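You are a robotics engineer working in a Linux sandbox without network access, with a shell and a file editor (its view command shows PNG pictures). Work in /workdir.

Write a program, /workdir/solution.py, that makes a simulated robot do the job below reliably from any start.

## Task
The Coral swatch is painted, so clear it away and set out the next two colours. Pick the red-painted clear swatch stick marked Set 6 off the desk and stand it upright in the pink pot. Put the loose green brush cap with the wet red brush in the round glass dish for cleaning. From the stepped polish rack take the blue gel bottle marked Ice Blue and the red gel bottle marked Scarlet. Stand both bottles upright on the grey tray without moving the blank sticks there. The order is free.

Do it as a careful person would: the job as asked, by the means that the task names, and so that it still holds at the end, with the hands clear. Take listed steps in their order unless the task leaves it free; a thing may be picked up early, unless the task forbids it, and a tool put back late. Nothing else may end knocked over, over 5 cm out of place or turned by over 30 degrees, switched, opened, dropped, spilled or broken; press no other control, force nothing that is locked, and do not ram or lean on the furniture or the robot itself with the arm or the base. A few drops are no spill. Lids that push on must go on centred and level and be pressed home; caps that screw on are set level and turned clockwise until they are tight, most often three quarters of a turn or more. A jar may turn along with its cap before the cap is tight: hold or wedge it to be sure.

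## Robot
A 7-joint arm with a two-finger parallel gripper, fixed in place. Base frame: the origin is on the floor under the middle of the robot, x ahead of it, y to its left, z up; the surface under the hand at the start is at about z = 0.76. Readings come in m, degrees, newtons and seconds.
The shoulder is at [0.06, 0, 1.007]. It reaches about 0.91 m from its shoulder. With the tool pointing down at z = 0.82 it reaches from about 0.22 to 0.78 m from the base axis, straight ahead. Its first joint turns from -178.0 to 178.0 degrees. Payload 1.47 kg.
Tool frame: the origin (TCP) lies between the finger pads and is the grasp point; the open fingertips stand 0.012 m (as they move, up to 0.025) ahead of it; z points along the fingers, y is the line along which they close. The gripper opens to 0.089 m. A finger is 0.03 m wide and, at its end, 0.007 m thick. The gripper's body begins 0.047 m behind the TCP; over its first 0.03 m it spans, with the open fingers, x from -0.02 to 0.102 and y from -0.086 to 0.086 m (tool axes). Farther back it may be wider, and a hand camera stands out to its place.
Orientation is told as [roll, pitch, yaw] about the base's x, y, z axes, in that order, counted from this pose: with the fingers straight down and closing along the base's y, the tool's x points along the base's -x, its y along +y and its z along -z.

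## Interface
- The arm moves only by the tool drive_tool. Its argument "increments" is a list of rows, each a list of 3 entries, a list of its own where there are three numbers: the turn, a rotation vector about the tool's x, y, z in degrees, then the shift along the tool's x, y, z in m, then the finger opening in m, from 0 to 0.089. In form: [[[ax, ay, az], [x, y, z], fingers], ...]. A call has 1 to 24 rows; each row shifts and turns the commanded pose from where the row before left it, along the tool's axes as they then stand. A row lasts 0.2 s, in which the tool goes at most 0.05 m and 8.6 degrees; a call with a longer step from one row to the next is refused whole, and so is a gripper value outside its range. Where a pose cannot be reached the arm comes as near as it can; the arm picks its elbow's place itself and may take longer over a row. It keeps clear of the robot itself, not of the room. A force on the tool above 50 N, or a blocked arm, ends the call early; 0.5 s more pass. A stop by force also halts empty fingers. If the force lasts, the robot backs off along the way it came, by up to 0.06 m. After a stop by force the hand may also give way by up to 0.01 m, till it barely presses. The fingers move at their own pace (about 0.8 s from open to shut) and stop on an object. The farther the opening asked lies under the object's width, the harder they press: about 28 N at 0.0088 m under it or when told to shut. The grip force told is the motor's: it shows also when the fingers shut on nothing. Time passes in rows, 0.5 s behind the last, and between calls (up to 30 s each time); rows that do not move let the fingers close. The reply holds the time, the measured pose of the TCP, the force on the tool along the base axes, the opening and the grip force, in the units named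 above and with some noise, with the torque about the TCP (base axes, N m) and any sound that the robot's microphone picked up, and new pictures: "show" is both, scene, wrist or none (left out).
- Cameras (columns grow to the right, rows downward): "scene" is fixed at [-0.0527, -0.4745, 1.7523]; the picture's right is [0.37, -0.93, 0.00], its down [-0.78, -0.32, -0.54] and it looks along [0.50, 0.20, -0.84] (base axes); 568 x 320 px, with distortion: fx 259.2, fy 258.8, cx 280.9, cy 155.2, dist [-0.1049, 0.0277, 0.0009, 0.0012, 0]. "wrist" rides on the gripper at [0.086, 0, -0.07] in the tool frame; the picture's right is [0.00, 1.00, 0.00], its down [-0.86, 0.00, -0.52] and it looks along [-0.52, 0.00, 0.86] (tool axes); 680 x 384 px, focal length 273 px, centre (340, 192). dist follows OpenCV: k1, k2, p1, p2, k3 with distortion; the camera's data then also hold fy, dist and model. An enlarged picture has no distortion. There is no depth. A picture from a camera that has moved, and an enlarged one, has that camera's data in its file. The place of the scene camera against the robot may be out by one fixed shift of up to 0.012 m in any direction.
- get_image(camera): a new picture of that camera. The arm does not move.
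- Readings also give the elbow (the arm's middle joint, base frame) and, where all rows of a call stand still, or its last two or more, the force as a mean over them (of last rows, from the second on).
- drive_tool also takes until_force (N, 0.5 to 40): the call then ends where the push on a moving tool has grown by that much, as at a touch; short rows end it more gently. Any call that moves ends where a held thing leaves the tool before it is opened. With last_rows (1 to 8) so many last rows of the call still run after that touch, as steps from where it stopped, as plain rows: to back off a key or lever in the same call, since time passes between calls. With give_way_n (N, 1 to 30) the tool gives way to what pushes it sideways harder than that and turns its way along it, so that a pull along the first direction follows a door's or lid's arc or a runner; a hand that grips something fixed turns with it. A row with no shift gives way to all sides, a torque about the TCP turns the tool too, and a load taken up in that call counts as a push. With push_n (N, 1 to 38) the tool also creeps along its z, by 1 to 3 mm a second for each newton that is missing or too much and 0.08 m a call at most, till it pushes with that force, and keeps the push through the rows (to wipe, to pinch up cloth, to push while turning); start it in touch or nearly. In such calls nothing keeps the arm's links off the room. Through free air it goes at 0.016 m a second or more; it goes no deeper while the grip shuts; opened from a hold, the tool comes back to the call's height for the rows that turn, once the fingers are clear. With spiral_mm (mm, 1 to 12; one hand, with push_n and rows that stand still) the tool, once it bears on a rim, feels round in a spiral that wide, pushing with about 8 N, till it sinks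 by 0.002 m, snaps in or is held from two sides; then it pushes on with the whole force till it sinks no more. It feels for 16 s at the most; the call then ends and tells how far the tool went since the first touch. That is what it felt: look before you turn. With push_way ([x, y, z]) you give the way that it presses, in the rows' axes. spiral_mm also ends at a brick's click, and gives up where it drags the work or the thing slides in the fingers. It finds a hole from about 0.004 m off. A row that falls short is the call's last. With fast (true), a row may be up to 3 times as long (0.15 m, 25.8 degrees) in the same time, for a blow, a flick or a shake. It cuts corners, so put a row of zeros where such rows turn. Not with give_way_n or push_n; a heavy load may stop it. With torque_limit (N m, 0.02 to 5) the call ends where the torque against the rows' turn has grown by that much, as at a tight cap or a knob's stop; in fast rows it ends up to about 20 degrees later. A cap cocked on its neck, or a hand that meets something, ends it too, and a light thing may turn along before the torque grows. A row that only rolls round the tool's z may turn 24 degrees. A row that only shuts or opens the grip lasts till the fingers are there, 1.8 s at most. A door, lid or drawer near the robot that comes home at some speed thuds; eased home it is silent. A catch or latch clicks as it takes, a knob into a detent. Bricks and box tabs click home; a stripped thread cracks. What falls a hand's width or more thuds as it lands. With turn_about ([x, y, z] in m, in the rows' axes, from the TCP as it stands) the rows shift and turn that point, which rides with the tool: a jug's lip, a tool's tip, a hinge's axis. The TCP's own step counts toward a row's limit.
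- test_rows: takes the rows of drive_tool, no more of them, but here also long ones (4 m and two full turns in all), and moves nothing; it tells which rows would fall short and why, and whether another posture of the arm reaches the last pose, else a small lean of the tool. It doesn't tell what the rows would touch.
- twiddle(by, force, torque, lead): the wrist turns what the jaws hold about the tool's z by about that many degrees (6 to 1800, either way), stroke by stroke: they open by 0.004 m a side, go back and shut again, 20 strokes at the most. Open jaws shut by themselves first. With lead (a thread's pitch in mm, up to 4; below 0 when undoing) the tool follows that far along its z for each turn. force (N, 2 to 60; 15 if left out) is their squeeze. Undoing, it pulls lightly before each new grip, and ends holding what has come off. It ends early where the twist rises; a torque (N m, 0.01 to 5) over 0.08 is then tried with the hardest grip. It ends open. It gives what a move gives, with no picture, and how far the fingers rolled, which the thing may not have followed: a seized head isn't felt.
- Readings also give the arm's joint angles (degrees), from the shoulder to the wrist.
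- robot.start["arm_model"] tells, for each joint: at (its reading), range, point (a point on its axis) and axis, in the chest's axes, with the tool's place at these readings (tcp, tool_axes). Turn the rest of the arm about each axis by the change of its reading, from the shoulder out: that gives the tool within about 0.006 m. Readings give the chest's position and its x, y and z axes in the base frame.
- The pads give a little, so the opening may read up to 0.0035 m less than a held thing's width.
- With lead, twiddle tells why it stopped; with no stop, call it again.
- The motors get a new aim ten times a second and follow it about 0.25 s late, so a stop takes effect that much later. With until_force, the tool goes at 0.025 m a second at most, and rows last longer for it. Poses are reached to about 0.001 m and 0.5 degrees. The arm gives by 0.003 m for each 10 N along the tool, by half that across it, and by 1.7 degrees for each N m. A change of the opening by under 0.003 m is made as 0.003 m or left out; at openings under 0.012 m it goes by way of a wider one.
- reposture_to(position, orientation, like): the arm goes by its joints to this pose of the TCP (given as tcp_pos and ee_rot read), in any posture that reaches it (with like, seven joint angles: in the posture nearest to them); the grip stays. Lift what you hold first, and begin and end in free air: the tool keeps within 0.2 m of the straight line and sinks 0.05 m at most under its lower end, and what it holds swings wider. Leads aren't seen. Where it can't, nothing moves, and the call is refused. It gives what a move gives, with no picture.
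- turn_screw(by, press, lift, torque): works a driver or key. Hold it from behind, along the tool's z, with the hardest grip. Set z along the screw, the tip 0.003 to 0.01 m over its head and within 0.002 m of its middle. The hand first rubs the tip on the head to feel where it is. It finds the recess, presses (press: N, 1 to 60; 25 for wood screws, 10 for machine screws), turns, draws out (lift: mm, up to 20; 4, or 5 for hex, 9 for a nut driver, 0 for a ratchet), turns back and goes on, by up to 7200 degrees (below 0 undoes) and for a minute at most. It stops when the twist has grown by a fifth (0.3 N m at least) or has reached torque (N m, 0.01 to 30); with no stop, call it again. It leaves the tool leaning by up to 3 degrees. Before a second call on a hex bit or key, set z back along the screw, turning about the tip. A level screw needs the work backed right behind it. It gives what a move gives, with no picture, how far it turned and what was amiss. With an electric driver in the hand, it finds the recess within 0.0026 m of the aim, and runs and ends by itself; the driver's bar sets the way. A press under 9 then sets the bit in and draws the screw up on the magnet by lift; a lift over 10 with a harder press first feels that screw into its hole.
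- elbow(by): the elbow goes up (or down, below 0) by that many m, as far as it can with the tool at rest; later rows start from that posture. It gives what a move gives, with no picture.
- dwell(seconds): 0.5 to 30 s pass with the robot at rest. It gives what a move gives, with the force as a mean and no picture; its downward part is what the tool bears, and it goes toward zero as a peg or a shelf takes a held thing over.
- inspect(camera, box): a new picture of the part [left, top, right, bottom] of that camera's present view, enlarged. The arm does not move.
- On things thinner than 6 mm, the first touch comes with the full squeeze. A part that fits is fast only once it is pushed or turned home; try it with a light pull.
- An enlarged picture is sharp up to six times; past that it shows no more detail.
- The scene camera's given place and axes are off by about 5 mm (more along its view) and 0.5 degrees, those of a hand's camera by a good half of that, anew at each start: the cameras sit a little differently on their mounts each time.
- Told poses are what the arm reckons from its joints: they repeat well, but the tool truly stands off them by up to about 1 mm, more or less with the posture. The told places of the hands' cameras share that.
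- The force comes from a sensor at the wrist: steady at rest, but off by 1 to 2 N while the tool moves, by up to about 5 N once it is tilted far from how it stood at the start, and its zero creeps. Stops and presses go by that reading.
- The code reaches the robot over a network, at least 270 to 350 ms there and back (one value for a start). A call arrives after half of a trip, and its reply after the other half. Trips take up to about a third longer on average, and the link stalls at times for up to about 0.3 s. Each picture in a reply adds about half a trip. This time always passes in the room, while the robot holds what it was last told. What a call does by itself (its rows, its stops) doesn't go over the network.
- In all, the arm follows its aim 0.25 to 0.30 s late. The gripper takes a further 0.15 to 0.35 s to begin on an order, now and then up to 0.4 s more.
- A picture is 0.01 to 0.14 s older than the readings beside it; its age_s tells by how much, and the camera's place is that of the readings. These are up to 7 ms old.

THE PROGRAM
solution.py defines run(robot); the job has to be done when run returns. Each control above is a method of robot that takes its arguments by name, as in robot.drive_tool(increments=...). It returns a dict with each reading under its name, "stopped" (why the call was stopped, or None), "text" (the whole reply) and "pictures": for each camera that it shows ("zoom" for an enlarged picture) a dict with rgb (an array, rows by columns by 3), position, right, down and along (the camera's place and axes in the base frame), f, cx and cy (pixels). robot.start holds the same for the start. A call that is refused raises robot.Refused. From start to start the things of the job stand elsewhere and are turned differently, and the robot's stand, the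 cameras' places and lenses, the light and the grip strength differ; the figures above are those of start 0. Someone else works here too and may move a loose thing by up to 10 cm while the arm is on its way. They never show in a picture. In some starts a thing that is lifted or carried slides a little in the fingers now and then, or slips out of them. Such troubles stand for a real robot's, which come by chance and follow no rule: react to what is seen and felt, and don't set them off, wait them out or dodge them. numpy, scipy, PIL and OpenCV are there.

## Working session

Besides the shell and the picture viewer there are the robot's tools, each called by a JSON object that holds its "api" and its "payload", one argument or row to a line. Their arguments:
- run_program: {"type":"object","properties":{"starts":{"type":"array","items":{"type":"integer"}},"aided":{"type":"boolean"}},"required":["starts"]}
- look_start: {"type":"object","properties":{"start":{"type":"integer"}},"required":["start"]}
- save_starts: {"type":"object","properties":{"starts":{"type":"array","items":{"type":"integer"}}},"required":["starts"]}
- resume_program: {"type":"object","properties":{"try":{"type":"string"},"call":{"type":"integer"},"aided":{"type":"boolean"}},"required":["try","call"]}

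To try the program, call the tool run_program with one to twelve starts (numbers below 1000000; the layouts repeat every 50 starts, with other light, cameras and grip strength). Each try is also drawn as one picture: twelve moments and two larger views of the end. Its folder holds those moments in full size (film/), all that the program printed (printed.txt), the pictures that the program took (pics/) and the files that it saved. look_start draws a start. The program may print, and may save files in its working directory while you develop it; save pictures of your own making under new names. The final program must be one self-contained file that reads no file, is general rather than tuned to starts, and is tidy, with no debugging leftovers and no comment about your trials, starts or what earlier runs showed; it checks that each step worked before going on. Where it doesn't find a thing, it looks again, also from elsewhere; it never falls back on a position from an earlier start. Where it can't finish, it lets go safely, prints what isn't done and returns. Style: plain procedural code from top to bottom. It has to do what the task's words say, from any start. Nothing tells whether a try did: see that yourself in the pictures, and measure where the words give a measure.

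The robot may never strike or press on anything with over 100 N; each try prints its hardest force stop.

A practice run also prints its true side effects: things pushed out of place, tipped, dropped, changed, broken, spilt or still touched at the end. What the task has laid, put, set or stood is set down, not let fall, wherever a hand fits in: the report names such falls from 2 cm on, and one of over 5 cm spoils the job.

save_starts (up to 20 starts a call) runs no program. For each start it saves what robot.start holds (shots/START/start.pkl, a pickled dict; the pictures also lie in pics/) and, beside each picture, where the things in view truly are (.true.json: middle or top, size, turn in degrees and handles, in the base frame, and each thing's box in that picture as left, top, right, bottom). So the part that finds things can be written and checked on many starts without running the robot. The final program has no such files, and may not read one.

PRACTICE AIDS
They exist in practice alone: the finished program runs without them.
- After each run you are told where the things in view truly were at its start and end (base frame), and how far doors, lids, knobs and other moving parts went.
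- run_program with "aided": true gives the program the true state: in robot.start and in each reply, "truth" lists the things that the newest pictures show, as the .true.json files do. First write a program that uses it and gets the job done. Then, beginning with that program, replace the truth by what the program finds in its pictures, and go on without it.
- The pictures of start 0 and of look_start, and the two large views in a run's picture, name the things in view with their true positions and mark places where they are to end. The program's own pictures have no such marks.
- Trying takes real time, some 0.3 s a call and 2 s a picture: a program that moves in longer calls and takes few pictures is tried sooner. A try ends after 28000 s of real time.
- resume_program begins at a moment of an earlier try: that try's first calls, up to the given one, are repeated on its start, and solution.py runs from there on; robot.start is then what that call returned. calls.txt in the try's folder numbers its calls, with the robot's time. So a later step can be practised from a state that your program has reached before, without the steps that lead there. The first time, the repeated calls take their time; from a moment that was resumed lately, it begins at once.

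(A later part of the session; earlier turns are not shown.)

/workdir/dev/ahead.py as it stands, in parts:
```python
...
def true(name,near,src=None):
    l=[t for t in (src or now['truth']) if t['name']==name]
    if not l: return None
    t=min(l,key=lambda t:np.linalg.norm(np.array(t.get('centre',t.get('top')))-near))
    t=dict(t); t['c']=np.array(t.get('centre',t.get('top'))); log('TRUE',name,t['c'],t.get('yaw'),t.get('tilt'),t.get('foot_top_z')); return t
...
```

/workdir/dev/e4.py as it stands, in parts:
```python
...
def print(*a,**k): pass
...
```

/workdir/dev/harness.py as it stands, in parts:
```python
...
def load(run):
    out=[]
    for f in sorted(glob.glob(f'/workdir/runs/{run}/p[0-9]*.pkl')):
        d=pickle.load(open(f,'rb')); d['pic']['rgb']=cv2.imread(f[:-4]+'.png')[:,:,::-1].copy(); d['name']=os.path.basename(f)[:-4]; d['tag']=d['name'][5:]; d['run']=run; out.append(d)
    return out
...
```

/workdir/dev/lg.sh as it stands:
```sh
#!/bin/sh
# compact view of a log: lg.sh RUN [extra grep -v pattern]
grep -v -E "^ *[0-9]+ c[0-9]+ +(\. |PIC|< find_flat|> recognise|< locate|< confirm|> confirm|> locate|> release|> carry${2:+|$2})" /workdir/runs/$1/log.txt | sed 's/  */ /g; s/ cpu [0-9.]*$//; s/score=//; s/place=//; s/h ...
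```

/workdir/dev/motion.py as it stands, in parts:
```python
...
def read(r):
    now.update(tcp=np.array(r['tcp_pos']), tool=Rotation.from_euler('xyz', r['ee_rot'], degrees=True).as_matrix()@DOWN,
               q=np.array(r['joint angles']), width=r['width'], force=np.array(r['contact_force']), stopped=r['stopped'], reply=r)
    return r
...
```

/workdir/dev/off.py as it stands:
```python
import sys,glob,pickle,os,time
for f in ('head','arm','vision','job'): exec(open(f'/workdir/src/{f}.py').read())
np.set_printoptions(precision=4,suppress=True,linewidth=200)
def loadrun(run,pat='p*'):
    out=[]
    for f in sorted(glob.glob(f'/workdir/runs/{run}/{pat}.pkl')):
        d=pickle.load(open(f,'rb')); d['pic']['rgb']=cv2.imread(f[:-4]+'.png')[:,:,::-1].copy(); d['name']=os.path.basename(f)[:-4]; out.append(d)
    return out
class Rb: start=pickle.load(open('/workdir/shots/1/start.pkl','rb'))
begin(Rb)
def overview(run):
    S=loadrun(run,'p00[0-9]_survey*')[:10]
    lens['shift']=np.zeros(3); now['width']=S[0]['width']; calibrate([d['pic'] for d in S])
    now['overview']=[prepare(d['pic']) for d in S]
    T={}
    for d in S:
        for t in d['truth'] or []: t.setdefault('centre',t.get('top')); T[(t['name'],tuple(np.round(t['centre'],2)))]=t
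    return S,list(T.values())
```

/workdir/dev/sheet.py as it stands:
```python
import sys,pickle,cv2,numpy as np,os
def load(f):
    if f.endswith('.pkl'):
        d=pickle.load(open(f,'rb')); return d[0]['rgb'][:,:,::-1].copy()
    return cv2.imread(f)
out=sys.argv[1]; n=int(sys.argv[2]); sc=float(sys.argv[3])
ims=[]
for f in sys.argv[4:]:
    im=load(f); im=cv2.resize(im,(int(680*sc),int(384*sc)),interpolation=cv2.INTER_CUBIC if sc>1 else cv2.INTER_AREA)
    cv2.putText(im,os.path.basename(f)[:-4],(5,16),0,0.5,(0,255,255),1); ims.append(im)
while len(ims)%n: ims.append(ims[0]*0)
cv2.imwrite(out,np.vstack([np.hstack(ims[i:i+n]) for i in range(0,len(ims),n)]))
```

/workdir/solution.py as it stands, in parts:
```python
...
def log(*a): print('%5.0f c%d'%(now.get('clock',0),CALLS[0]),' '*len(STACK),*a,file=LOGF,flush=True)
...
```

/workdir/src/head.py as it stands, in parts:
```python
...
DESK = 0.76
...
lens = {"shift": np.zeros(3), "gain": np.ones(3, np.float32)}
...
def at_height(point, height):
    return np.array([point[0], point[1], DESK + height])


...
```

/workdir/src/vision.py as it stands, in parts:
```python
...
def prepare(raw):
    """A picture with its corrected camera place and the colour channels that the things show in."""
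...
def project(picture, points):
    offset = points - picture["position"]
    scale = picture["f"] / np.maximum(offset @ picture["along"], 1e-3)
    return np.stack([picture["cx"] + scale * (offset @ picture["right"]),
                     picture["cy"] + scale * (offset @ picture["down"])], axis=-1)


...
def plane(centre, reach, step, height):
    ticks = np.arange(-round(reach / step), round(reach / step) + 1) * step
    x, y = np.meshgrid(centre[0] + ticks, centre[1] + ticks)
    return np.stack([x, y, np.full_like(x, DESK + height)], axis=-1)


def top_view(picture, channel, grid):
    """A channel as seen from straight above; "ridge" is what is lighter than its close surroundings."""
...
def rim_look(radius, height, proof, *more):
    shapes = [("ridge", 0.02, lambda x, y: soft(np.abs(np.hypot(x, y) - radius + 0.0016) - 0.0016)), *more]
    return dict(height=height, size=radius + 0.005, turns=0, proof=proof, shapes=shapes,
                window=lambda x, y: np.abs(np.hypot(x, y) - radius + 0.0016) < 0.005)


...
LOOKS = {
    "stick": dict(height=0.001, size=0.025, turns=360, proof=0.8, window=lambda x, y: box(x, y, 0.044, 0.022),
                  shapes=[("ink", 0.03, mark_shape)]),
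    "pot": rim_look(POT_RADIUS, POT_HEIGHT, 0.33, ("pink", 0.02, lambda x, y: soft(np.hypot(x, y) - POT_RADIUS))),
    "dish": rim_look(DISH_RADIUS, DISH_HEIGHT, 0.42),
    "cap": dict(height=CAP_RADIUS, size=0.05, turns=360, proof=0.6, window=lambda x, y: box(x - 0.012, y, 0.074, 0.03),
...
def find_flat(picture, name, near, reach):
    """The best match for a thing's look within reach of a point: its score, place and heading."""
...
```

{"api": "run_program", "payload": {
  "starts": [53,54,56,57,58,59,60,62],
  "aided": true
}}

```text
start 53: the program ran to its end; ended at 424 s after 254 calls; force stops 0; side effects: none; picture: runs/027_start53/film.png
truly, at the start (base frame, m): swatch stick middle [0.367, -0.164, 0.762], turned 101.0 degrees; brush pot middle [0.246, -0.028, 0.798], turned -140.0 degrees; gel polish bottle middle [0.84, 0.179, 0.785], turned -121.0 degrees; swatch tray top [0.58, -0.595, 0.763], turned -90.0 degrees; gel polish bottle middle [0.908, 0.138, 0.817], turned -106.0 degrees; brush cap middle [0.566, -0.336, 0.768], turned 16.0 degrees; glass dish middle [0.406, -0.464, 0.775], turned -162.0 degrees; marker pen middle [0.501, -0.061, 0.766], turned 17.0 degrees; emery board middle [0.5, 0.18, 0.762], turned -82.0 degrees; marker cap middle [0.517, -0.112, 0.766], turned 17.0 degrees; gel polish box lid middle [0.614, -0.058, 0.779], turned to -0.0 degrees (shut 0.0, open 150.0); gel polish box middle [0.616, -0.057, 0.769], turned -72.0 degrees
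truly, at the end (base frame, m): brush pot middle [0.246, -0.028, 0.798], turned -141.0 degrees; gel polish bottle middle [0.526, -0.635, 0.783], turned 172.0 degrees; swatch tray top [0.58, -0.595, 0.763], turned -90.0 degrees; gel polish bottle middle [0.53, -0.567, 0.783], turned -166.0 degrees; brush cap middle [0.408, -0.467, 0.782], turned 36.0 degrees; glass dish middle [0.406, -0.464, 0.775], turned -162.0 degrees; brush cap middle [0.53, -0.567, 0.797], turned -166.0 degrees; brush cap middle [0.526, -0.635, 0.797], turned 172.0 degrees; swatch stick middle [0.555, -0.597, 0.765], turned 86.0 degrees; swatch stick middle [0.582, -0.595, 0.765], turned 91.0 degrees; swatch tray middle [0.58, -0.595, 0.764], turned -90.0 degrees; swatch stick middle [0.609, -0.597, 0.765], turned 88.0 degrees; swatch stick middle [0.636, -0.595, 0.765], turned 93.0 degrees; brush cap middle [0.646, -0.421, 0.794], turned -89.0 degrees; brush cap middle [0.673, -0.42, 0.794], turned 3.0 degrees; gel polish bottle middle [0.535, -0.411, 0.78], turned -101.0 degrees
truly, parts that move: gel polish box lid turns from 0 (shut) to 150 (open) degrees: -0 at the start, -0 to -0 on the way, -0 at the end; nail tip case lid turns from 0 (shut) to 115 (open) degrees: -0 at the start, -0 to -0 on the way, -0 at the end; ten second key slides from 0 (shut) to 2 (open) mm: -0 at the start, -0 to -0 on the way, -0 at the end; thirty second key slides from 0 (shut) to 2 (open) mm: -0 at the start, -0 to -0 on the way, -0 at the end; sixty second key slides from 0 (shut) to 2 (open) mm: -0 at the start, -0 to -0 on the way, -0 at the end; low heat key slides from 0 (shut) to 2 (open) mm: -0 at the start, -0 to -0 on the way, -0 at the end; cleanser pump slides from 0 (shut) to 12 (open) mm: -0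 at the start, -0 to -0 on the way, -0 at the end
Setback with the cap: the dish is no longer in sight.
The job is done.
t 423.7 pics 66 cpu 32

start 54: the program ran to its end; ended at 365 s after 214 calls; force stops 0; side effects: none; picture: runs/027_start54/film.png
truly, at the start (base frame, m): swatch stick middle [0.247, -0.138, 0.762], turned 18.0 degrees; brush pot middle [0.422, -0.017, 0.798], turned 96.0 degrees; gel polish bottle middle [0.84, 0.179, 0.785], turned -121.0 degrees; swatch tray top [0.58, -0.595, 0.763], turned -90.0 degrees; gel polish bottle middle [0.908, 0.138, 0.817], turned -106.0 degrees; brush cap middle [0.566, -0.336, 0.768], turned 16.0 degrees; glass dish middle [0.447, -0.623, 0.775], turned 7.0 degrees; gel polish bottle middle [0.478, -0.177, 0.78], turned 98.0 degrees
truly, at the end (base frame, m): brush pot middle [0.422, -0.017, 0.798], turned 96.0 degrees; gel polish bottle middle [0.529, -0.637, 0.783], turned 174.0 degrees; swatch tray top [0.58, -0.595, 0.763], turned -90.0 degrees; gel polish bottle middle [0.527, -0.585, 0.783], turned -166.0 degrees; brush cap middle [0.449, -0.627, 0.783], turned 35.0 degrees; glass dish middle [0.447, -0.623, 0.775], turned 7.0 degrees; brush cap middle [0.527, -0.585, 0.797], turned -166.0 degrees; brush cap middle [0.529, -0.637, 0.797], turned 174.0 degrees; swatch stick middle [0.555, -0.597, 0.765], turned 86.0 degrees; swatch stick middle [0.582, -0.595, 0.765], turned 91.0 degrees; swatch tray middle [0.58, -0.595, 0.764], turned -90.0 degrees; swatch stick middle [0.609, -0.597, 0.765], turned 88.0 degrees; swatch stick middle [0.636, -0.595, 0.765], turned 93.0 degrees; brush cap middle [0.646, -0.421, 0.794], turned -89.0 degrees; brush cap middle [0.673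, -0.42, 0.794], turned 3.0 degrees; cleanser pump middle [0.799, -0.58, 0.888], slid to -0.0 (shut 0.0, open 0.012)
truly, parts that move: gel polish box lid turns from 0 (shut) to 150 (open) degrees: -0 at the start, -0 to -0 on the way, -0 at the end; nail tip case lid turns from 0 (shut) to 115 (open) degrees: -0 at the start, -0 to -0 on the way, -0 at the end; ten second key slides from 0 (shut) to 2 (open) mm: -0 at the start, -0 to -0 on the way, -0 at the end; thirty second key slides from 0 (shut) to 2 (open) mm: -0 at the start, -0 to -0 on the way, -0 at the end; sixty second key slides from 0 (shut) to 2 (open) mm: -0 at the start, -0 to -0 on the way, -0 at the end; low heat key slides from 0 (shut) to 2 (open) mm: -0 at the start, -0 to -0 on the way, -0 at the end; cleanser pump slides from 0 (shut) to 12 (open) mm: -0 at the start, -0 to -0 on the way, -0 at the end
The job is done.
t 365.1 pics 58 cpu 30

start 56: the program ran to its end; ended at 353 s after 212 calls; force stops 0; side effects: none; picture: runs/027_start56/film.png
truly, at the start (base frame, m): swatch stick middle [0.358, -0.372, 0.762], turned 171.0 degrees; brush pot middle [0.288, -0.048, 0.798], turned -81.0 degrees; gel polish bottle middle [0.84, 0.179, 0.785], turned -121.0 degrees; swatch tray top [0.58, -0.595, 0.763], turned -90.0 degrees; gel polish bottle middle [0.908, 0.138, 0.817], turned -106.0 degrees; brush cap middle [0.566, -0.336, 0.768], turned 16.0 degrees; glass dish middle [0.272, -0.543, 0.775], turned 130.0 degrees; gel polish bottle middle [0.549, -0.392, 0.78], turned -38.0 degrees
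truly, at the end (base frame, m): brush pot middle [0.288, -0.048, 0.798], turned -81.0 degrees; gel polish bottle middle [0.53, -0.558, 0.783], turned 176.0 degrees; swatch tray top [0.58, -0.595, 0.763], turned -90.0 degrees; gel polish bottle middle [0.53, -0.59, 0.783], turned -168.0 degrees; brush cap middle [0.273, -0.547, 0.783], turned 22.0 degrees; glass dish middle [0.272, -0.544, 0.775], turned 130.0 degrees; brush cap middle [0.53, -0.558, 0.797], turned 176.0 degrees; brush cap middle [0.53, -0.59, 0.797], turned -168.0 degrees; swatch stick middle [0.555, -0.597, 0.765], turned 86.0 degrees; swatch stick middle [0.582, -0.595, 0.765], turned 91.0 degrees; swatch tray middle [0.58, -0.595, 0.764], turned -90.0 degrees; swatch stick middle [0.609, -0.597, 0.765], turned 88.0 degrees; swatch stick middle [0.636, -0.595, 0.765], turned 93.0 degrees; brush cap middle [0.646, -0.421, 0.794], turned -89.0 degrees; brush cap middle [0.673, -0.42, 0.794], turned 3.0 degrees; cleanser pump middle [0.799, -0.58, 0.888], slid to -0.0 (shut 0.0, open 0.012)
truly, parts that move: gel polish box lid turns from 0 (shut) to 150 (open) degrees: -0 at the start, -0 to -0 on the way, -0 at the end; nail tip case lid turns from 0 (shut) to 115 (open) degrees: -0 at the start, -0 to -0 on the way, -0 at the end; ten second key slides from 0 (shut) to 2 (open) mm: -0 at the start, -0 to -0 on the way, -0 at the end; thirty second key slides from 0 (shut) to 2 (open) mm: -0 at the start, -0 to -0 on the way, -0 at the end; sixty second key slides from 0 (shut) to 2 (open) mm: -0 at the start, -0 to -0 on the way, -0 at the end; low heat key slides from 0 (shut) to 2 (open) mm: -0 at the start, -0 to -0 on the way, -0 at the end; cleanser pump slides from 0 (shut) to 12 (open) mm: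 -0 at the start, -0 to -0 on the way, -0 at the end
The job is done.
t 352.7 pics 58 cpu 30

start 57: the program ran to its end; ended at 397 s after 241 calls; force stops 0; side effects: none; picture: runs/027_start57/film.png
truly, at the start (base frame, m): swatch stick middle [0.289, -0.117, 0.762], turned 58.0 degrees; brush pot middle [0.393, -0.016, 0.798], turned -81.0 degrees; swatch tray top [0.58, -0.595, 0.763], turned -90.0 degrees; gel polish bottle middle [0.908, 0.138, 0.817], turned -106.0 degrees; brush cap middle [0.566, -0.336, 0.768], turned 16.0 degrees; glass dish middle [0.456, -0.283, 0.775], turned 96.0 degrees; marker cap middle [0.517, -0.112, 0.766], turned 17.0 degrees; marker pen middle [0.501, -0.061, 0.766], turned 17.0 degrees; gel polish box lid middle [0.614, -0.058, 0.779], turned to -0.0 degrees (shut 0.0, open 150.0); gel polish box middle [0.616, -0.057, 0.769], turned -72.0 degrees
truly, at the end (base frame, m): brush pot middle [0.393, -0.016, 0.798], turned -81.0 degrees; gel polish bottle middle [0.531, -0.56, 0.783], turned 175.0 degrees; swatch tray top [0.58, -0.595, 0.763], turned -90.0 degrees; gel polish bottle middle [0.527, -0.591, 0.783], turned -168.0 degrees; brush cap middle [0.459, -0.287, 0.783], turned 55.0 degrees; glass dish middle [0.457, -0.283, 0.775], turned 96.0 degrees; brush cap middle [0.531, -0.56, 0.797], turned 175.0 degrees; brush cap middle [0.527, -0.591, 0.797], turned -168.0 degrees; swatch stick middle [0.555, -0.597, 0.765], turned 86.0 degrees; swatch stick middle [0.582, -0.595, 0.765], turned 91.0 degrees; swatch tray middle [0.58, -0.595, 0.764], turned -90.0 degrees; swatch stick middle [0.609, -0.597, 0.765], turned 88.0 degrees; swatch stick middle [0.636, -0.595, 0.765],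 turned 93.0 degrees; brush cap middle [0.646, -0.421, 0.794], turned -89.0 degrees; gel polish bottle middle [0.512, -0.436, 0.78], turned 118.0 degrees; brush cap middle [0.673, -0.419, 0.794], turned 3.0 degrees
truly, parts that move: gel polish box lid turns from 0 (shut) to 150 (open) degrees: -0 at the start, -0 to -0 on the way, -0 at the end; nail tip case lid turns from 0 (shut) to 115 (open) degrees: -0 at the start, -0 to -0 on the way, -0 at the end; ten second key slides from 0 (shut) to 2 (open) mm: -0 at the start, -0 to -0 on the way, -0 at the end; thirty second key slides from 0 (shut) to 2 (open) mm: -0 at the start, -0 to -0 on the way, -0 at the end; sixty second key slides from 0 (shut) to 2 (open) mm: -0 at the start, -0 to -0 on the way, -0 at the end; low heat key slides from 0 (shut) to 2 (open) mm: -0 at the start, -0 to -0 on the way, -0 at the end; cleanser pump slides from 0 (shut) to 12 (open) mm: -0 at the start, -0 to -0 on the way, -0 at the end
Setback with the stick: the stick is no longer in sight.
The job is done.
t 397.0 pics 64 cpu 33

start 58: the program ran to its end; ended at 418 s after 251 calls; force stops 0; side effects: none; picture: runs/027_start58/film.png
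truly, at the start (base frame, m): swatch stick middle [0.411, -0.094, 0.762], turned 101.0 degrees; brush pot middle [0.332, 0.022, 0.798], turned 121.0 degrees; swatch tray top [0.58, -0.595, 0.763], turned -90.0 degrees; gel polish bottle middle [0.908, 0.138, 0.817], turned -106.0 degrees; brush cap middle [0.566, -0.336, 0.768], turned 16.0 degrees; glass dish middle [0.392, -0.492, 0.775], turned 25.0 degrees; gel polish bottle middle [0.5, -0.241, 0.78], turned 163.0 degrees; marker cap middle [0.517, -0.112, 0.766], turned 17.0 degrees; marker pen middle [0.501, -0.061, 0.766], turned 17.0 degrees; gel polish box lid middle [0.614, -0.058, 0.779], turned to -0.0 degrees (shut 0.0, open 150.0); gel polish box middle [0.616, -0.057, 0.769], turned -72.0 degrees; ten second key middle [0.751, -0.162, 0.851], slid to -0.0 (shut 0.0, open 0.002); low heat key middle [0.757, -0.222, 0.851], slid to -0.0 (shut 0.0, open 0.002); thirty second key middle [0.766, -0.18, 0.855], slid to -0.0 (shut 0.0, open 0.002); mixing cup middle [0.679, -0.039, 0.768], turned -90.0 degrees; sixty second key middle [0.768, -0.201, 0.855], slid to -0.0 (shut 0.0, open 0.002)
truly, at the end (base frame, m): brush pot middle [0.332, 0.022, 0.798], turned 121.0 degrees; gel polish bottle middle [0.53, -0.629, 0.783], turned 173.0 degrees; swatch tray top [0.58, -0.595, 0.763], turned -90.0 degrees; gel polish bottle middle [0.534, -0.602, 0.783], turned -166.0 degrees; brush cap middle [0.394, -0.497, 0.782], turned 34.0 degrees; glass dish middle [0.392, -0.494, 0.775], turned 24.0 degrees; brush cap middle [0.534, -0.602, 0.797], turned -166.0 degrees; brush cap middle [0.53, -0.629, 0.797], turned 173.0 degrees; swatch stick middle [0.555, -0.597, 0.765], turned 86.0 degrees; swatch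 stick middle [0.582, -0.595, 0.765], turned 91.0 degrees; swatch tray middle [0.58, -0.595, 0.764], turned -90.0 degrees; swatch stick middle [0.609, -0.597, 0.765], turned 88.0 degrees; swatch stick middle [0.636, -0.595, 0.765], turned 93.0 degrees; brush cap middle [0.646, -0.421, 0.794], turned -89.0 degrees; brush cap middle [0.673, -0.42, 0.794], turned 3.0 degrees; cleanser pump middle [0.799, -0.58, 0.888], slid to -0.0 (shut 0.0, open 0.012)
truly, parts that move: gel polish box lid turns from 0 (shut) to 150 (open) degrees: -0 at the start, -0 to -0 on the way, -0 at the end; ten second key slides from 0 (shut) to 2 (open) mm: -0 at the start, -0 to -0 on the way, -0 at the end; low heat key slides from 0 (shut) to 2 (open) mm: -0 at the start, -0 to -0 on the way, -0 at the end; thirty second key slides from 0 (shut) to 2 (open) mm: -0 at the start, -0 to -0 on the way, -0 at the end; sixty second key slides from 0 (shut) to 2 (open) mm: -0 at the start, -0 to -0 on the way, -0 at the end; nail tip case lid turns from 0 (shut) to 115 (open) degrees: -0 at the start, -0 to -0 on the way, -0 at the end; cleanser pump slides from 0 (shut) to 12 (open) mm: -0 at the start, -0 to -0 on the way, -0 at the end
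The job is done.
t 417.6 pics 62 cpu 33

start 59: the program ran to its end; ended at 395 s after 226 calls; force stops 0; side effects: none; picture: runs/027_start59/film.png
truly, at the start (base frame, m): swatch stick middle [0.378, -0.399, 0.762], turned -125.0 degrees; brush pot middle [0.367, 0.161, 0.798], turned -133.0 degrees; gel polish bottle middle [0.84, 0.179, 0.785], turned -121.0 degrees; swatch tray top [0.58, -0.595, 0.763], turned -90.0 degrees; brush cap middle [0.566, -0.336, 0.768], turned 16.0 degrees; glass dish middle [0.33, -0.619, 0.775], turned -147.0 degrees
truly, at the end (base frame, m): brush pot middle [0.367, 0.161, 0.798], turned -133.0 degrees; gel polish bottle middle [0.536, -0.557, 0.783], turned 177.0 degrees; swatch tray top [0.58, -0.595, 0.763], turned -90.0 degrees; gel polish bottle middle [0.528, -0.587, 0.783], turned -168.0 degrees; brush cap middle [0.331, -0.623, 0.783], turned 25.0 degrees; glass dish middle [0.33, -0.62, 0.775], turned -147.0 degrees; brush cap middle [0.536, -0.557, 0.797], turned 177.0 degrees; brush cap middle [0.528, -0.587, 0.797], turned -168.0 degrees; swatch stick middle [0.555, -0.597, 0.765], turned 86.0 degrees; swatch stick middle [0.582, -0.595, 0.765], turned 91.0 degrees; swatch tray middle [0.58, -0.595, 0.764], turned -90.0 degrees; swatch stick middle [0.609, -0.597, 0.765], turned 88.0 degrees; swatch stick middle [0.636, -0.595, 0.765], turned 93.0 degrees; brush cap middle [0.646, -0.421, 0.794], turned -89.0 degrees; brush cap middle [0.673, -0.42, 0.794], turned 3.0 degrees; cleanser pump middle [0.799, -0.58, 0.888], slid to -0.0 (shut 0.0, open 0.012)
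truly, parts that move: gel polish box lid turns from 0 (shut) to 150 (open) degrees: -0 at the start, -0 to -0 on the way, -0 at the end; nail tip case lid turns from 0 (shut) to 115 (open) degrees: -0 at the start, -0 to -0 on the way, -0 at the end; ten second key slides from 0 (shut) to 2 (open) mm: -0 at the start, -0 to -0 on the way, -0 at the end; thirty second key slides from 0 (shut) to 2 (open) mm: -0 at the start, -0 to -0 on the way, -0 at the end; sixty second key slides from 0 (shut) to 2 (open) mm: -0 at the start, -0 to -0 on the way, -0 at the end; low heat key slides from 0 (shut) to 2 (open) mm: -0 at the start, -0 to -0 on the way, -0 at the end; cleanser pump slides from 0 (shut) to 12 (open) mm: -0 at the start, -0 to -0 on the way, -0 at the end
The job is done.
t 395.2 pics 58 cpu 29

start 60: the program ran to its end; ended at 377 s after 213 calls; force stops 0; side effects: none; picture: runs/027_start60/film.png
truly, at the start (base frame, m): swatch stick middle [0.364, -0.278, 0.762], turned -86.0 degrees; brush pot middle [0.406, 0.204, 0.798], turned 160.0 degrees; swatch tray top [0.58, -0.595, 0.763], turned -90.0 degrees; gel polish bottle middle [0.908, 0.138, 0.817], turned -106.0 degrees; brush cap middle [0.566, -0.336, 0.768], turned 16.0 degrees; glass dish middle [0.315, -0.556, 0.775], turned 14.0 degrees; gel polish bottle middle [0.541, -0.232, 0.78], turned 44.0 degrees; marker cap middle [0.517, -0.112, 0.766], turned 17.0 degrees; marker pen middle [0.501, -0.061, 0.766], turned 17.0 degrees; gel polish box lid middle [0.614, -0.058, 0.779], turned to -0.0 degrees (shut 0.0, open 150.0); gel polish box middle [0.616, -0.057, 0.769], turned -72.0 degrees
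truly, at the end (base frame, m): gel polish bottle middle [0.528, -0.558, 0.783], turned 175.0 degrees; swatch tray top [0.58, -0.595, 0.763], turned -90.0 degrees; gel polish bottle middle [0.529, -0.591, 0.783], turned -168.0 degrees; brush cap middle [0.315, -0.56, 0.783], turned 22.0 degrees; glass dish middle [0.315, -0.556, 0.775], turned 14.0 degrees; brush cap middle [0.528, -0.558, 0.797], turned 175.0 degrees; brush cap middle [0.529, -0.591, 0.797], turned -168.0 degrees; swatch stick middle [0.555, -0.597, 0.765], turned 86.0 degrees; swatch stick middle [0.582, -0.595, 0.765], turned 91.0 degrees; swatch tray middle [0.58, -0.595, 0.764], turned -90.0 degrees; swatch stick middle [0.609, -0.597, 0.765], turned 88.0 degrees; swatch stick middle [0.636, -0.595, 0.765], turned 93.0 degrees; brush cap middle [0.646, -0.421, 0.794], turned -89.0 degrees; brush cap middle [0.673, -0.42, 0.794], turned 3.0 degrees; cleanser pump middle [0.799, -0.58, 0.888], slid to -0.0 (shut 0.0, open 0.012); base coat bottle middle [0.646, -0.421, 0.78], turned -89.0 degrees
truly, parts that move: gel polish box lid turns from 0 (shut) to 150 (open) degrees: -0 at the start, -0 to -0 on the way, -0 at the end; nail tip case lid turns from 0 (shut) to 115 (open) degrees: -0 at the start, -0 to -0 on the way, -0 at the end; ten second key slides from 0 (shut) to 2 (open) mm: -0 at the start, -0 to -0 on the way, -0 at the end; thirty second key slides from 0 (shut) to 2 (open) mm: -0 at the start, -0 to -0 on the way, -0 at the end; sixty second key slides from 0 (shut) to 2 (open) mm: -0 at the start, -0 to -0 on the way, -0 at the end; low heat key slides from 0 (shut) to 2 (open) mm: -0 at the start, -0 to -0 on the way, -0 at the end; cleanser pump slides from 0 (shut) to 12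 (open) mm: -0 at the start, -0 to -0 on the way, -0 at the end
The job is done.
t 376.9 pics 58 cpu 30

start 62: the program ran to its end; ended at 343 s after 212 calls; force stops 0; side effects: none; picture: runs/027_start62/film.png
truly, at the start (base frame, m): swatch stick middle [0.3, -0.38, 0.762], turned -134.0 degrees; brush pot middle [0.262, -0.199, 0.798], turned 36.0 degrees; gel polish bottle middle [0.84, 0.129, 0.785], turned -121.0 degrees; swatch tray top [0.58, -0.645, 0.763], turned -90.0 degrees; gel polish bottle middle [0.908, 0.088, 0.817], turned -106.0 degrees; brush cap middle [0.566, -0.386, 0.768], turned 16.0 degrees; glass dish middle [0.423, -0.515, 0.775], turned 2.0 degrees; marker pen middle [0.5, -0.111, 0.766], turned 17.0 degrees; marker cap middle [0.517, -0.162, 0.766], turned 17.0 degrees; gel polish bottle middle [0.521, -0.236, 0.78], turned 160.0 degrees; gel polish box lid middle [0.614, -0.108, 0.779], turned to -0.0 degrees (shut 0.0, open 150.0); gel polish box middle [0.616, -0.107, 0.769], turned -72.0 degrees; emery board middle [0.5, 0.13, 0.762], turned -82.0 degrees
truly, at the end (base frame, m): brush pot middle [0.262, -0.199, 0.798], turned 36.0 degrees; gel polish bottle middle [0.527, -0.682, 0.783], turned 171.0 degrees; swatch tray top [0.58, -0.645, 0.763], turned -90.0 degrees; gel polish bottle middle [0.528, -0.608, 0.783], turned -164.0 degrees; brush cap middle [0.426, -0.517, 0.783], turned 36.0 degrees; glass dish middle [0.422, -0.514, 0.775], turned 2.0 degrees; brush cap middle [0.528, -0.608, 0.797], turned -164.0 degrees; brush cap middle [0.527, -0.682, 0.797], turned 171.0 degrees; swatch stick middle [0.555, -0.647, 0.765], turned 86.0 degrees; swatch stick middle [0.582, -0.645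, 0.765], turned 91.0 degrees; swatch tray middle [0.58, -0.645, 0.764], turned -90.0 degrees; swatch stick middle [0.609, -0.647, 0.765], turned 88.0 degrees; swatch stick middle [0.636, -0.645, 0.765], turned 93.0 degrees; brush cap middle [0.646, -0.471, 0.794], turned -89.0 degrees; brush cap middle [0.673, -0.47, 0.794], turned 3.0 degrees; cleanser pump middle [0.799, -0.63, 0.888], slid to -0.0 (shut 0.0, open 0.012)
truly, parts that move: gel polish box lid turns from 0 (shut) to 150 (open) degrees: -0 at the start, -0 to -0 on the way, -0 at the end; nail tip case lid turns from 0 (shut) to 115 (open) degrees: -0 at the start, -0 to -0 on the way, -0 at the end; ten second key slides from 0 (shut) to 2 (open) mm: -0 at the start, -0 to -0 on the way, -0 at the end; thirty second key slides from 0 (shut) to 2 (open) mm: -0 at the start, -0 to -0 on the way, -0 at the end; sixty second key slides from 0 (shut) to 2 (open) mm: -0 at the start, -0 to -0 on the way, -0 at the end; low heat key slides from 0 (shut) to 2 (open) mm: -0 at the start, -0 to -0 on the way, -0 at the end; cleanser pump slides from 0 (shut) to 12 (open) mm: -0 at the start, -0 to -0 on the way, -0 at the end
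The job is done.
t 342.4 pics 58 cpu 29
```

```bash
cd /workdir
cp solution.py dev/solution_027.py; cat > dev/sm.py <<'E'
import re,sys,glob
for f in sorted(sum((glob.glob(f'/workdir/runs/{g}/log.txt') for g in sys.argv[1:]),[])):
    sc={}; ev=[]; name=None; sq=[]; inp=False
    for l in open(f):
        m=re.search(r'> recognise (\w+)',l)
        if m: name=m[1]
        m=re.search(r'< recognise = (?:None|\{score=([\d.]+))',l)
        if m: sc.setdefault(name,[]).append(float(m[1] or 0))
        m=re.search(r'< stick_in_pot = \{score=([\d.]+).*lean=([\d.]+)',l)
        if m: ev.append('lean%.0f(%.2f)'%(float(m[2]),float(m[1])))
        m=re.search(r'> (slide_stick|restand_stick|stand_up\w*|recover \w+|survey -?\d+|pinch [\d. ]+)',l)
        if m and m[1]!='survey 0': ev.append(m[1].strip().replace(' ','_')+'@'+l.split()[1])
        m=re.search(r'(REFUSED \w+|left the tool|fell short|Traceback)',l)
        if m and ' ! ' not in l: ev.append(m[1].replace(' ','_')+'@'+l.split()[1])
        m=re.search(r'< foot_in_hand = \[([^\]]*)',l)
        if m: ev.append('foot'+','.join('%.0f'%(float(v)*1000) for v in m[1].split()))
        m=re.search(r'< (\w+_is_done) = False',l)
        if m: ev.append(m[1]+'=F@'+l.split()[1])
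    print(f.split('/')[-2],' '.join('%s%.2f%s'%(k[:2],min([x for x in v if x] or [0]),'!'*v.count(0)) for k,v in sc.items()),'|',' '.join(ev))
E
python dev/sm.py '027*'; grep -B6 -E "< recognise = None" runs/027_start5[37]/log.txt | grep -E "PIC|find_flat" | sed 's/  */ /g' | cut -c1-170
```

```text
027_start53 di0.48! po0.43 st0.96 ca0.83 tr0.84 bl0.73 re0.80 | pinch_0.066_52@c46 foot26,1,76 foot25,1,76 lean10(0.83) recover_cap@c114
027_start54 di0.54 po0.61 st0.90 ca0.81 tr0.79 bl0.75 re0.79 | pinch_0.066_45@c46 foot32,1,72 foot31,2,71 lean11(0.90)
027_start56 di0.55 po0.54 st0.91 ca0.83 tr0.82 bl0.73 re0.82 | pinch_0.066_52@c46 foot26,0,77 foot25,-0,76 lean12(0.92)
027_start57 di0.54 po0.63 st0.96!! ca0.83 tr0.79 bl0.71 re0.83 | slide_stick@c46 pinch_0.045_25_180@c46 recover_stick@c53 pinch_0.066_45@c74 foot32,1,71 foot31,0,69 lean9(0.87)
027_start58 di0.51 po0.63 st0.95 ca0.81 tr0.83 bl0.60 re0.86 | slide_stick@c46 pinch_0.045_25_0@c46 left_the_tool@c66 pinch_0.066_52@c81 foot26,-0,76 foot25,-1,75 lean11(0.89) REFUSED_reposture_to@c195
027_start59 di0.64 po0.68 st0.96 ca0.80 tr0.83 bl0.76 re0.80 | pinch_0.066_52@c46 foot27,-0,77 foot26,-1,76 lean11(0.86)
027_start60 di0.62 po0.67 st0.96 ca0.80 tr0.80 bl0.76 re0.80 | pinch_0.066_52@c46 foot26,0,76 foot27,0,77 lean14(0.85)
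027_start62 di0.52 po0.40 st0.96 ca0.82 tr0.79 bl0.66 re0.71 | pinch_0.066_52@c46 foot27,1,77 foot26,-0,75 lean13(0.80)
runs/027_start53/log.txt- 189 c113 PIC p030_cap_confirm_rec
runs/027_start53/log.txt- 189 c113 < find_flat pic dish [ 0.4053 -0.4653 0.791 ] 0.12 = {score=0.2593 place=[ 0.4079 -0.3471 0.791 ] heading=0} cpu 0.0
runs/027_start53/log.txt- 189 c114 PIC p031_cap_confirm_rec_z
runs/027_start53/log.txt- 189 c114 < find_flat pic dish [ 0.4079 -0.3471 0.791 ] 0.008 = {score=0.1969 place=[ 0.4074 -0.3499 0.791 ] heading=0} cpu 0.1
runs/027_start57/log.txt- 82 c53 PIC p016_pinch_confirm_rec
runs/027_start57/log.txt- 82 c53 < find_flat pic stick [ 0.2753 -0.1342 0.761 ] 0.12 = {score=0.2132 place=[ 0.2061 -0.083 0.761 ] heading=87.1} cpu 0.6
runs/027_start57/log.txt- 102 c68 PIC p019_stick_locate_rec
runs/027_start57/log.txt- 102 c68 < find_flat pic stick [ 0.2753 -0.1342 0.761 ] 0.15 = {score=0.2906 place=[ 0.3932 -0.0662 0.761 ] heading=197.5} cpu 0.4
```

```bash
cd /workdir && python dev/sheet.py pics/s.png 2 1 runs/027_start53/p030*.png runs/027_start57/p016*.png runs/027_start57/p019*.png runs/027_start57/p020*.png; dev/lg.sh 027_start57 | sed -n 4,16p; dev/lg.sh 027_start58 | sed -n 5,16p;  grep -E "^ *[0-9]+ c(6[0-9]) +\." runs/027_start58/log.txt | sed 's/  */ /g' | cut -c1-150; grep -B2 -A3 REFUSED runs/027_start58/log.txt | sed 's/  */ /g' | cut -c1-150
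```

```text
 58 c41 < recognise = {0.6544 [ 0.3911 -0.0169 0.835 ] h0} TRUE [0.393, -0.016, 0.798] yaw -81.0 tilt 0
 70 c46 < recognise = {0.9553 [ 0.2753 -0.1342 0.761 ] h237.4} TRUE [0.289, -0.117, 0.762] yaw 58.0 tilt 0
 70 c46 > slide_stick {0.9553 [ 0.2753 -0.1342 0.761 ] h237.4}
 70 c46 > pinch 0.045 25 180
 82 c53 < recognise = None
 82 c53 ! confirm the stick is no longer in sight
 82 c53 ! pinch the stick is no longer in sight
 82 c53 ! slide_stick the stick is no longer in sight
 82 c53 > recover stick
 97 c64 < recognise = {0.6525 [ 0.3911 -0.0171 0.835 ] h0} TRUE [0.393, -0.016, 0.798] yaw -81.0 tilt 0
 102 c68 < recognise = None
 108 c74 < recognise = {0.9576 [ 0.2775 -0.2109 0.761 ] h238.6} TRUE [0.291, -0.192, 0.762] yaw 59.0 tilt 0
 108 c74 > pinch 0.066 45
 69 c46 < recognise = {0.9585 [ 0.4152 -0.1154 0.761 ] h281} TRUE [0.411, -0.094, 0.762] yaw 101.0 tilt 0
 69 c46 > slide_stick {0.9585 [ 0.4152 -0.1154 0.761 ] h281}
 69 c46 > pinch 0.045 25 0
 81 c54 < recognise = {0.9526 [ 0.414 -0.115 0.761] h281.5} TRUE [0.411, -0.094, 0.762] yaw 101.0 tilt 0
 103 c68 < pinch = [ 0.4111 -0.1047 0.7891]
 122 c81 < recognise = {0.9606 [ 0.4089 -0.1652 0.761 ] h260.6} TRUE [0.412, -0.144, 0.762] yaw 81.0 tilt 0
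 122 c81 > pinch 0.066 52
 135 c89 < recognise = {0.9612 [ 0.407 -0.1655 0.761 ] h260.6} TRUE [0.412, -0.144, 0.762] yaw 81.0 tilt 0
 147 c95 < pinch = [ 0.4137 -0.1198 0.7874]
 150 c97 INHAND swatch stick [-6. -0. 35.] tilt 0 w 0.0105
 150 c97 > foot_in_hand pic
 150 c97 < foot_in_hand = [ 0.0262 -0.0003 0.0764]
 92 c60 . drive 1 [ 0.4107 -0.1051 0.7899] q [-17. 0. 7. 153. -55. 28. 118.] F [0.1, -0.2, -0.2] w 0.0105 0.0 
 93 c61 . drive 1 [ 0.4114 -0.1051 0.7892] q [-17. 0. 7. 153. -56. 28. 119.] F [-1.0, 0.1, 2.8] w 0.0099 0.1 
 94 c62 . drive 1 [ 0.4115 -0.1051 0.7892] q [-17. 0. 7. 153. -56. 28. 119.] F [-0.9, 0.1, 2.6] w 0.0099 0.0 
 96 c63 . drive 2 [ 0.4115 -0.1051 0.7892] q [-17. 0. 7. 153. -56. 28. 119.] F [-0.9, 0.1, 2.6] w 0.0099 0.1 
 97 c64 . drive 1 [ 0.4114 -0.1049 0.7899] q [-17. 0. 7. 153. -55. 29. 118.] F [-0.1, -0.5, -0.2] w 0.0105 0.0 
 98 c65 . drive 1 [ 0.4116 -0.1049 0.7891] q [-17. 0. 7. 153. -56. 28. 119.] F [-0.9, 0.0, 2.6] w 0.0099 0.0 
 100 c66 . drive 1 [ 0.4126 -0.1044 0.7891] q [-17. 0. 7. 153. -56. 28. 119.] F [0.5, -0.3, 0.6] w 0.0099 0.4 stopped in row 1: the held thing left th
 102 c67 . drive 2 [ 0.4129 -0.1045 0.7891] q [-17. 0. 7. 153. -56. 28. 119.] F [0.0, -0.4, 0.2] w 0.0099 1.0 
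 103 c68 . drive 1 [ 0.4128 -0.1046 0.7916] q [-17. -0. 7. 153. -55. 29. 118.] F [0.3, 0.1, -0.3] w 0.0099 1.5 
 106 c69 . drive 13 [ 0.4104 -0.155 0.7944] q [-19. 4. 4. 147. -46. 36. 124.] F [0.3, 0.3, -0.3] w 0.0099 1.0 
 334 c194 > bottle_is_done blue
 334 c194 > locate tray
 334 c195 REFUSED reposture_to it found no way there; nothing moved
 337 c196 . repos 0 [ 0.3235 -0.3268 1.0595] q [-47. -12. -4. 114. -1. 78. 1.] F [-0.3, -0.6, 0.0] w 0.0276 0.1 
 338 c197 . drive 1 [ 0.3233 -0.3269 1.0599] q [-47. -12. -4. 114. -1. 78. 1.] F [0.1, -0.7, -0.1] w 0.0276 0.1 
 340 c198 . repos 0 [ 0.5555 -0.5706 0.9804] q [-48. 37. -1. 75. 1. 37. -0.] F [-0.1, 0.1, -0.5] w 0.0276 0.0 
```

View /workdir/pics/s.png

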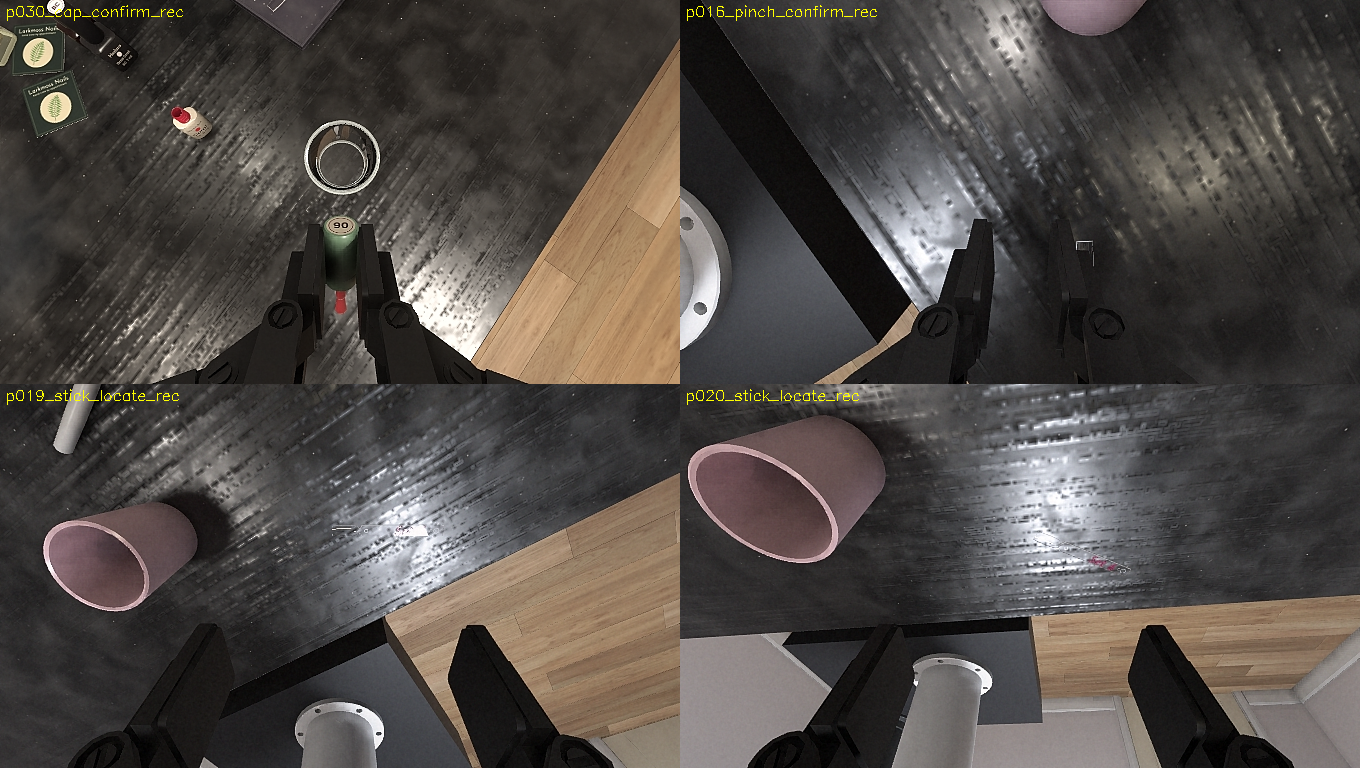

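```bash
cd /workdir && cat > dev/d1.py <<'E'
exec(open('/workdir/dev/off.py').read())
d=loadrun('027_start53','p030*')[0]
lens.update(d['lens']); p=prepare(d['pic']); dish=np.array([0.4053,-0.4653,0.791])
print(find_flat(p,'dish',dish,0.12),find_flat(p,'dish',dish,0.01),p['position'],d['tcp'],[t['centre'] for t in d['truth'] if t['name']=='glass dish'])
g=plane(dish,0.06,0.0008,0.031); v=top_view(p,'ridge',g); im=cv2.cvtColor(((v+.15)/.3*255).astype(np.uint8),cv2.COLOR_GRAY2BGR); im=cv2.resize(im,None,fx=3,fy=3)
cv2.circle(im,(im.shape[0]//2,)*2,int(.031/.0008*3),(0,0,255)); cv2.imwrite('/workdir/pics/s.png',im)
E
python dev/d1.py; grep -E "^ *[0-9]+ c(11[0-3]) +(\.)" runs/027_start53/log.txt | sed 's/  */ /g' | cut -c1-150
```

```text
{'score': 0.2595734587611208, 'place': array([ 0.4079, -0.3471,  0.791 ]), 'heading': np.float64(0.0)} {'score': 0.22370483287345044, 'place': array([ 0.4037, -0.4721,  0.791 ]), 'heading': np.float64(0.0)} [ 0.3709 -0.4231  1.0194] [ 0.3565 -0.398   0.9005] [[0.406, -0.464, 0.775]]
 185 c110 . drive 2 [ 0.5693 -0.3499 0.789 ] q [-29. 40. -6. 90. 5. 50. 36.] F [0.1, -0.9, 0.5] w 0.0152 21.9 
 187 c111 . drive 5 [ 0.5687 -0.35 0.9011] q [-29. 32. -8. 84. 4. 64. 37.] F [0.3, -0.9, 0.4] w 0.0152 22.3 
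 189 c112 . drive 9 [ 0.3565 -0.398 0.9005] q [-39. -2. -21. 149. -35. -6. 29.] F [0.4, 0.5, -0.4] w 0.0152 21.4 
```

View /workdir/pics/s.png

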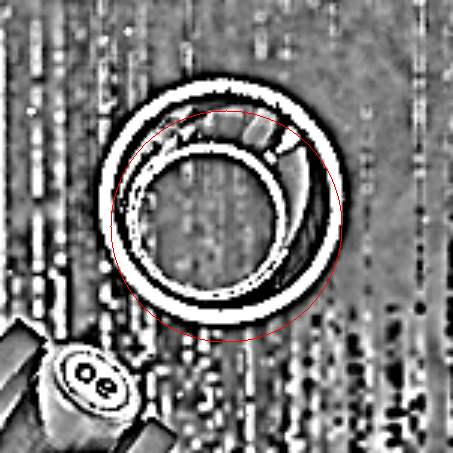

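```bash
cd /workdir && python - <<'E'
import json,glob,collections,pickle
S=collections.defaultdict(set)
for f in glob.glob('shots/*/pics/*.true.json'):
    for t in json.load(open(f))['things']:
        if t['name'] in('glass dish','brush pot','swatch stick','brush cap','gel polish bottle','swatch tray'): S[t['name']].add(tuple(t.get('size',())))
for k,v in S.items(): print(k,v)
for n in('p030_cap_confirm_rec','p010_locate_rec'):
    d=pickle.load(open(f'runs/027_start53/{n}.pkl','rb')); print({k:v for k,v in d['pic'].items()},d['lens'])
E
cat > dev/d1.py <<'E'
exec(open('/workdir/dev/off.py').read())
for run in sorted(os.path.basename(r) for r in glob.glob('/workdir/runs/027*')):
  for d in loadrun(run,'p0*_z'):
    if not any(k in d['name'] for k in('p011','cap_confirm')): continue
    lens.update(d['lens']); p=prepare(d['pic']); t=[t for t in d['truth'] if t['name']=='glass dish']
    if not t: continue
    dish=at_height(t[0]['centre'],.031); px=project(p,dish)
    if not(200<px[0]<480): continue
    res=[]
    for r in np.arange(.028,.035,.0005):
        LOOKS['x']=rim_look(r,.031,.4); f=find_flat(p,'x',dish,0.01); res.append((f['score'],r,f['place']-dish))
    print(run,d['name'],'cam h %.3f'%(p['position'][2]-DESK),'best %.2f r %.4f'%max(res,key=lambda x:x[0])[:2],max(res,key=lambda x:x[0])[2][:2])
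E
python dev/d1.py
```

```text
swatch stick {(0.1, 0.01, 0.003)}
brush pot {(0.066, 0.063, 0.075)}
gel polish bottle {(0.022, 0.016, 0.04)}
swatch tray {(0.116, 0.14)}
brush cap {(0.015, 0.015, 0.06)}
glass dish {(0.064, 0.061, 0.031)}
{'position': array([ 0.3697, -0.4224,  1.0124]), 'right': array([-0.8074, -0.5899,  0.0011]), 'down': array([-0.5855,  0.8011, -0.1239]), 'along': array([ 0.0722, -0.1007, -0.9923]), 'f': 273.2, 'cx': 340.0, 'cy': 192.0, 'age_s': 0.053} {'shift': array([-0.0005    , -0.00211724, -0.00674618]), 'gain': array([0.9287787, 0.9996449, 1.0835567], dtype=float32)}
{'position': array([ 0.4057, -0.4675,  1.0616]), 'right': array([-0.8032, -0.5956, -0.0023]), 'down': array([-0.5956,  0.8032,  0.0061]), 'along': array([-0.0018,  0.0062, -1.    ]), 'f': 273.2, 'cx': 340.0, 'cy': 192.0, 'age_s': 0.051} {'shift': array([-0.0005    , -0.00211724, -0.00674618]), 'gain': array([0.9287787, 0.9996449, 1.0835567], dtype=float32)}
027_start53 p011_locate_rec_z cam h 0.309 best 0.83 r 0.0320 [-0.0006 -0.0013]
027_start53 p039_cap_confirm_rec_z cam h 0.256 best 0.88 r 0.0320 [-0.0005 -0.0013]
027_start54 p011_locate_rec_z cam h 0.299 best 0.90 r 0.0320 [-0.0002 -0.0014]
027_start54 p031_cap_confirm_rec_z cam h 0.246 best 0.90 r 0.0320 [ 0.0002 -0.0014]
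027_start56 p011_locate_rec_z cam h 0.299 best 0.87 r 0.0320 [ 0.0004 -0.0006]
027_start56 p031_cap_confirm_rec_z cam h 0.249 best 0.91 r 0.0320 [ 0.0004 -0.0003]
027_start57 p011_locate_rec_z cam h 0.296 best 0.86 r 0.0320 [-0.0019 -0.0004]
027_start57 p037_cap_confirm_rec_z cam h 0.244 best 0.85 r 0.0320 [-0.0014 -0.0005]
027_start58 p011_locate_rec_z cam h 0.300 best 0.83 r 0.0320 [-0.0002 -0.0022]
027_start58 p035_cap_confirm_rec_z cam h 0.247 best 0.88 r 0.0320 [-0.0003 -0.0022]
027_start59 p011_locate_rec_z cam h 0.308 best 0.88 r 0.0320 [0.0014 0.0011]
027_start59 p031_cap_confirm_rec_z cam h 0.256 best 0.89 r 0.0320 [0.001  0.0011]
027_start60 p011_locate_rec_z cam h 0.297 best 0.86 r 0.0320 [-0.0013 -0.0021]
027_start60 p031_cap_confirm_rec_z cam h 0.243 best 0.87 r 0.0320 [-0.0022 -0.0019]
027_start62 p011_locate_rec_z cam h 0.302 best 0.80 r 0.0320 [0.0014 0.0002]
027_start62 p031_cap_confirm_rec_z cam h 0.249 best 0.89 r 0.0320 [ 0.0012 -0.0002]
```

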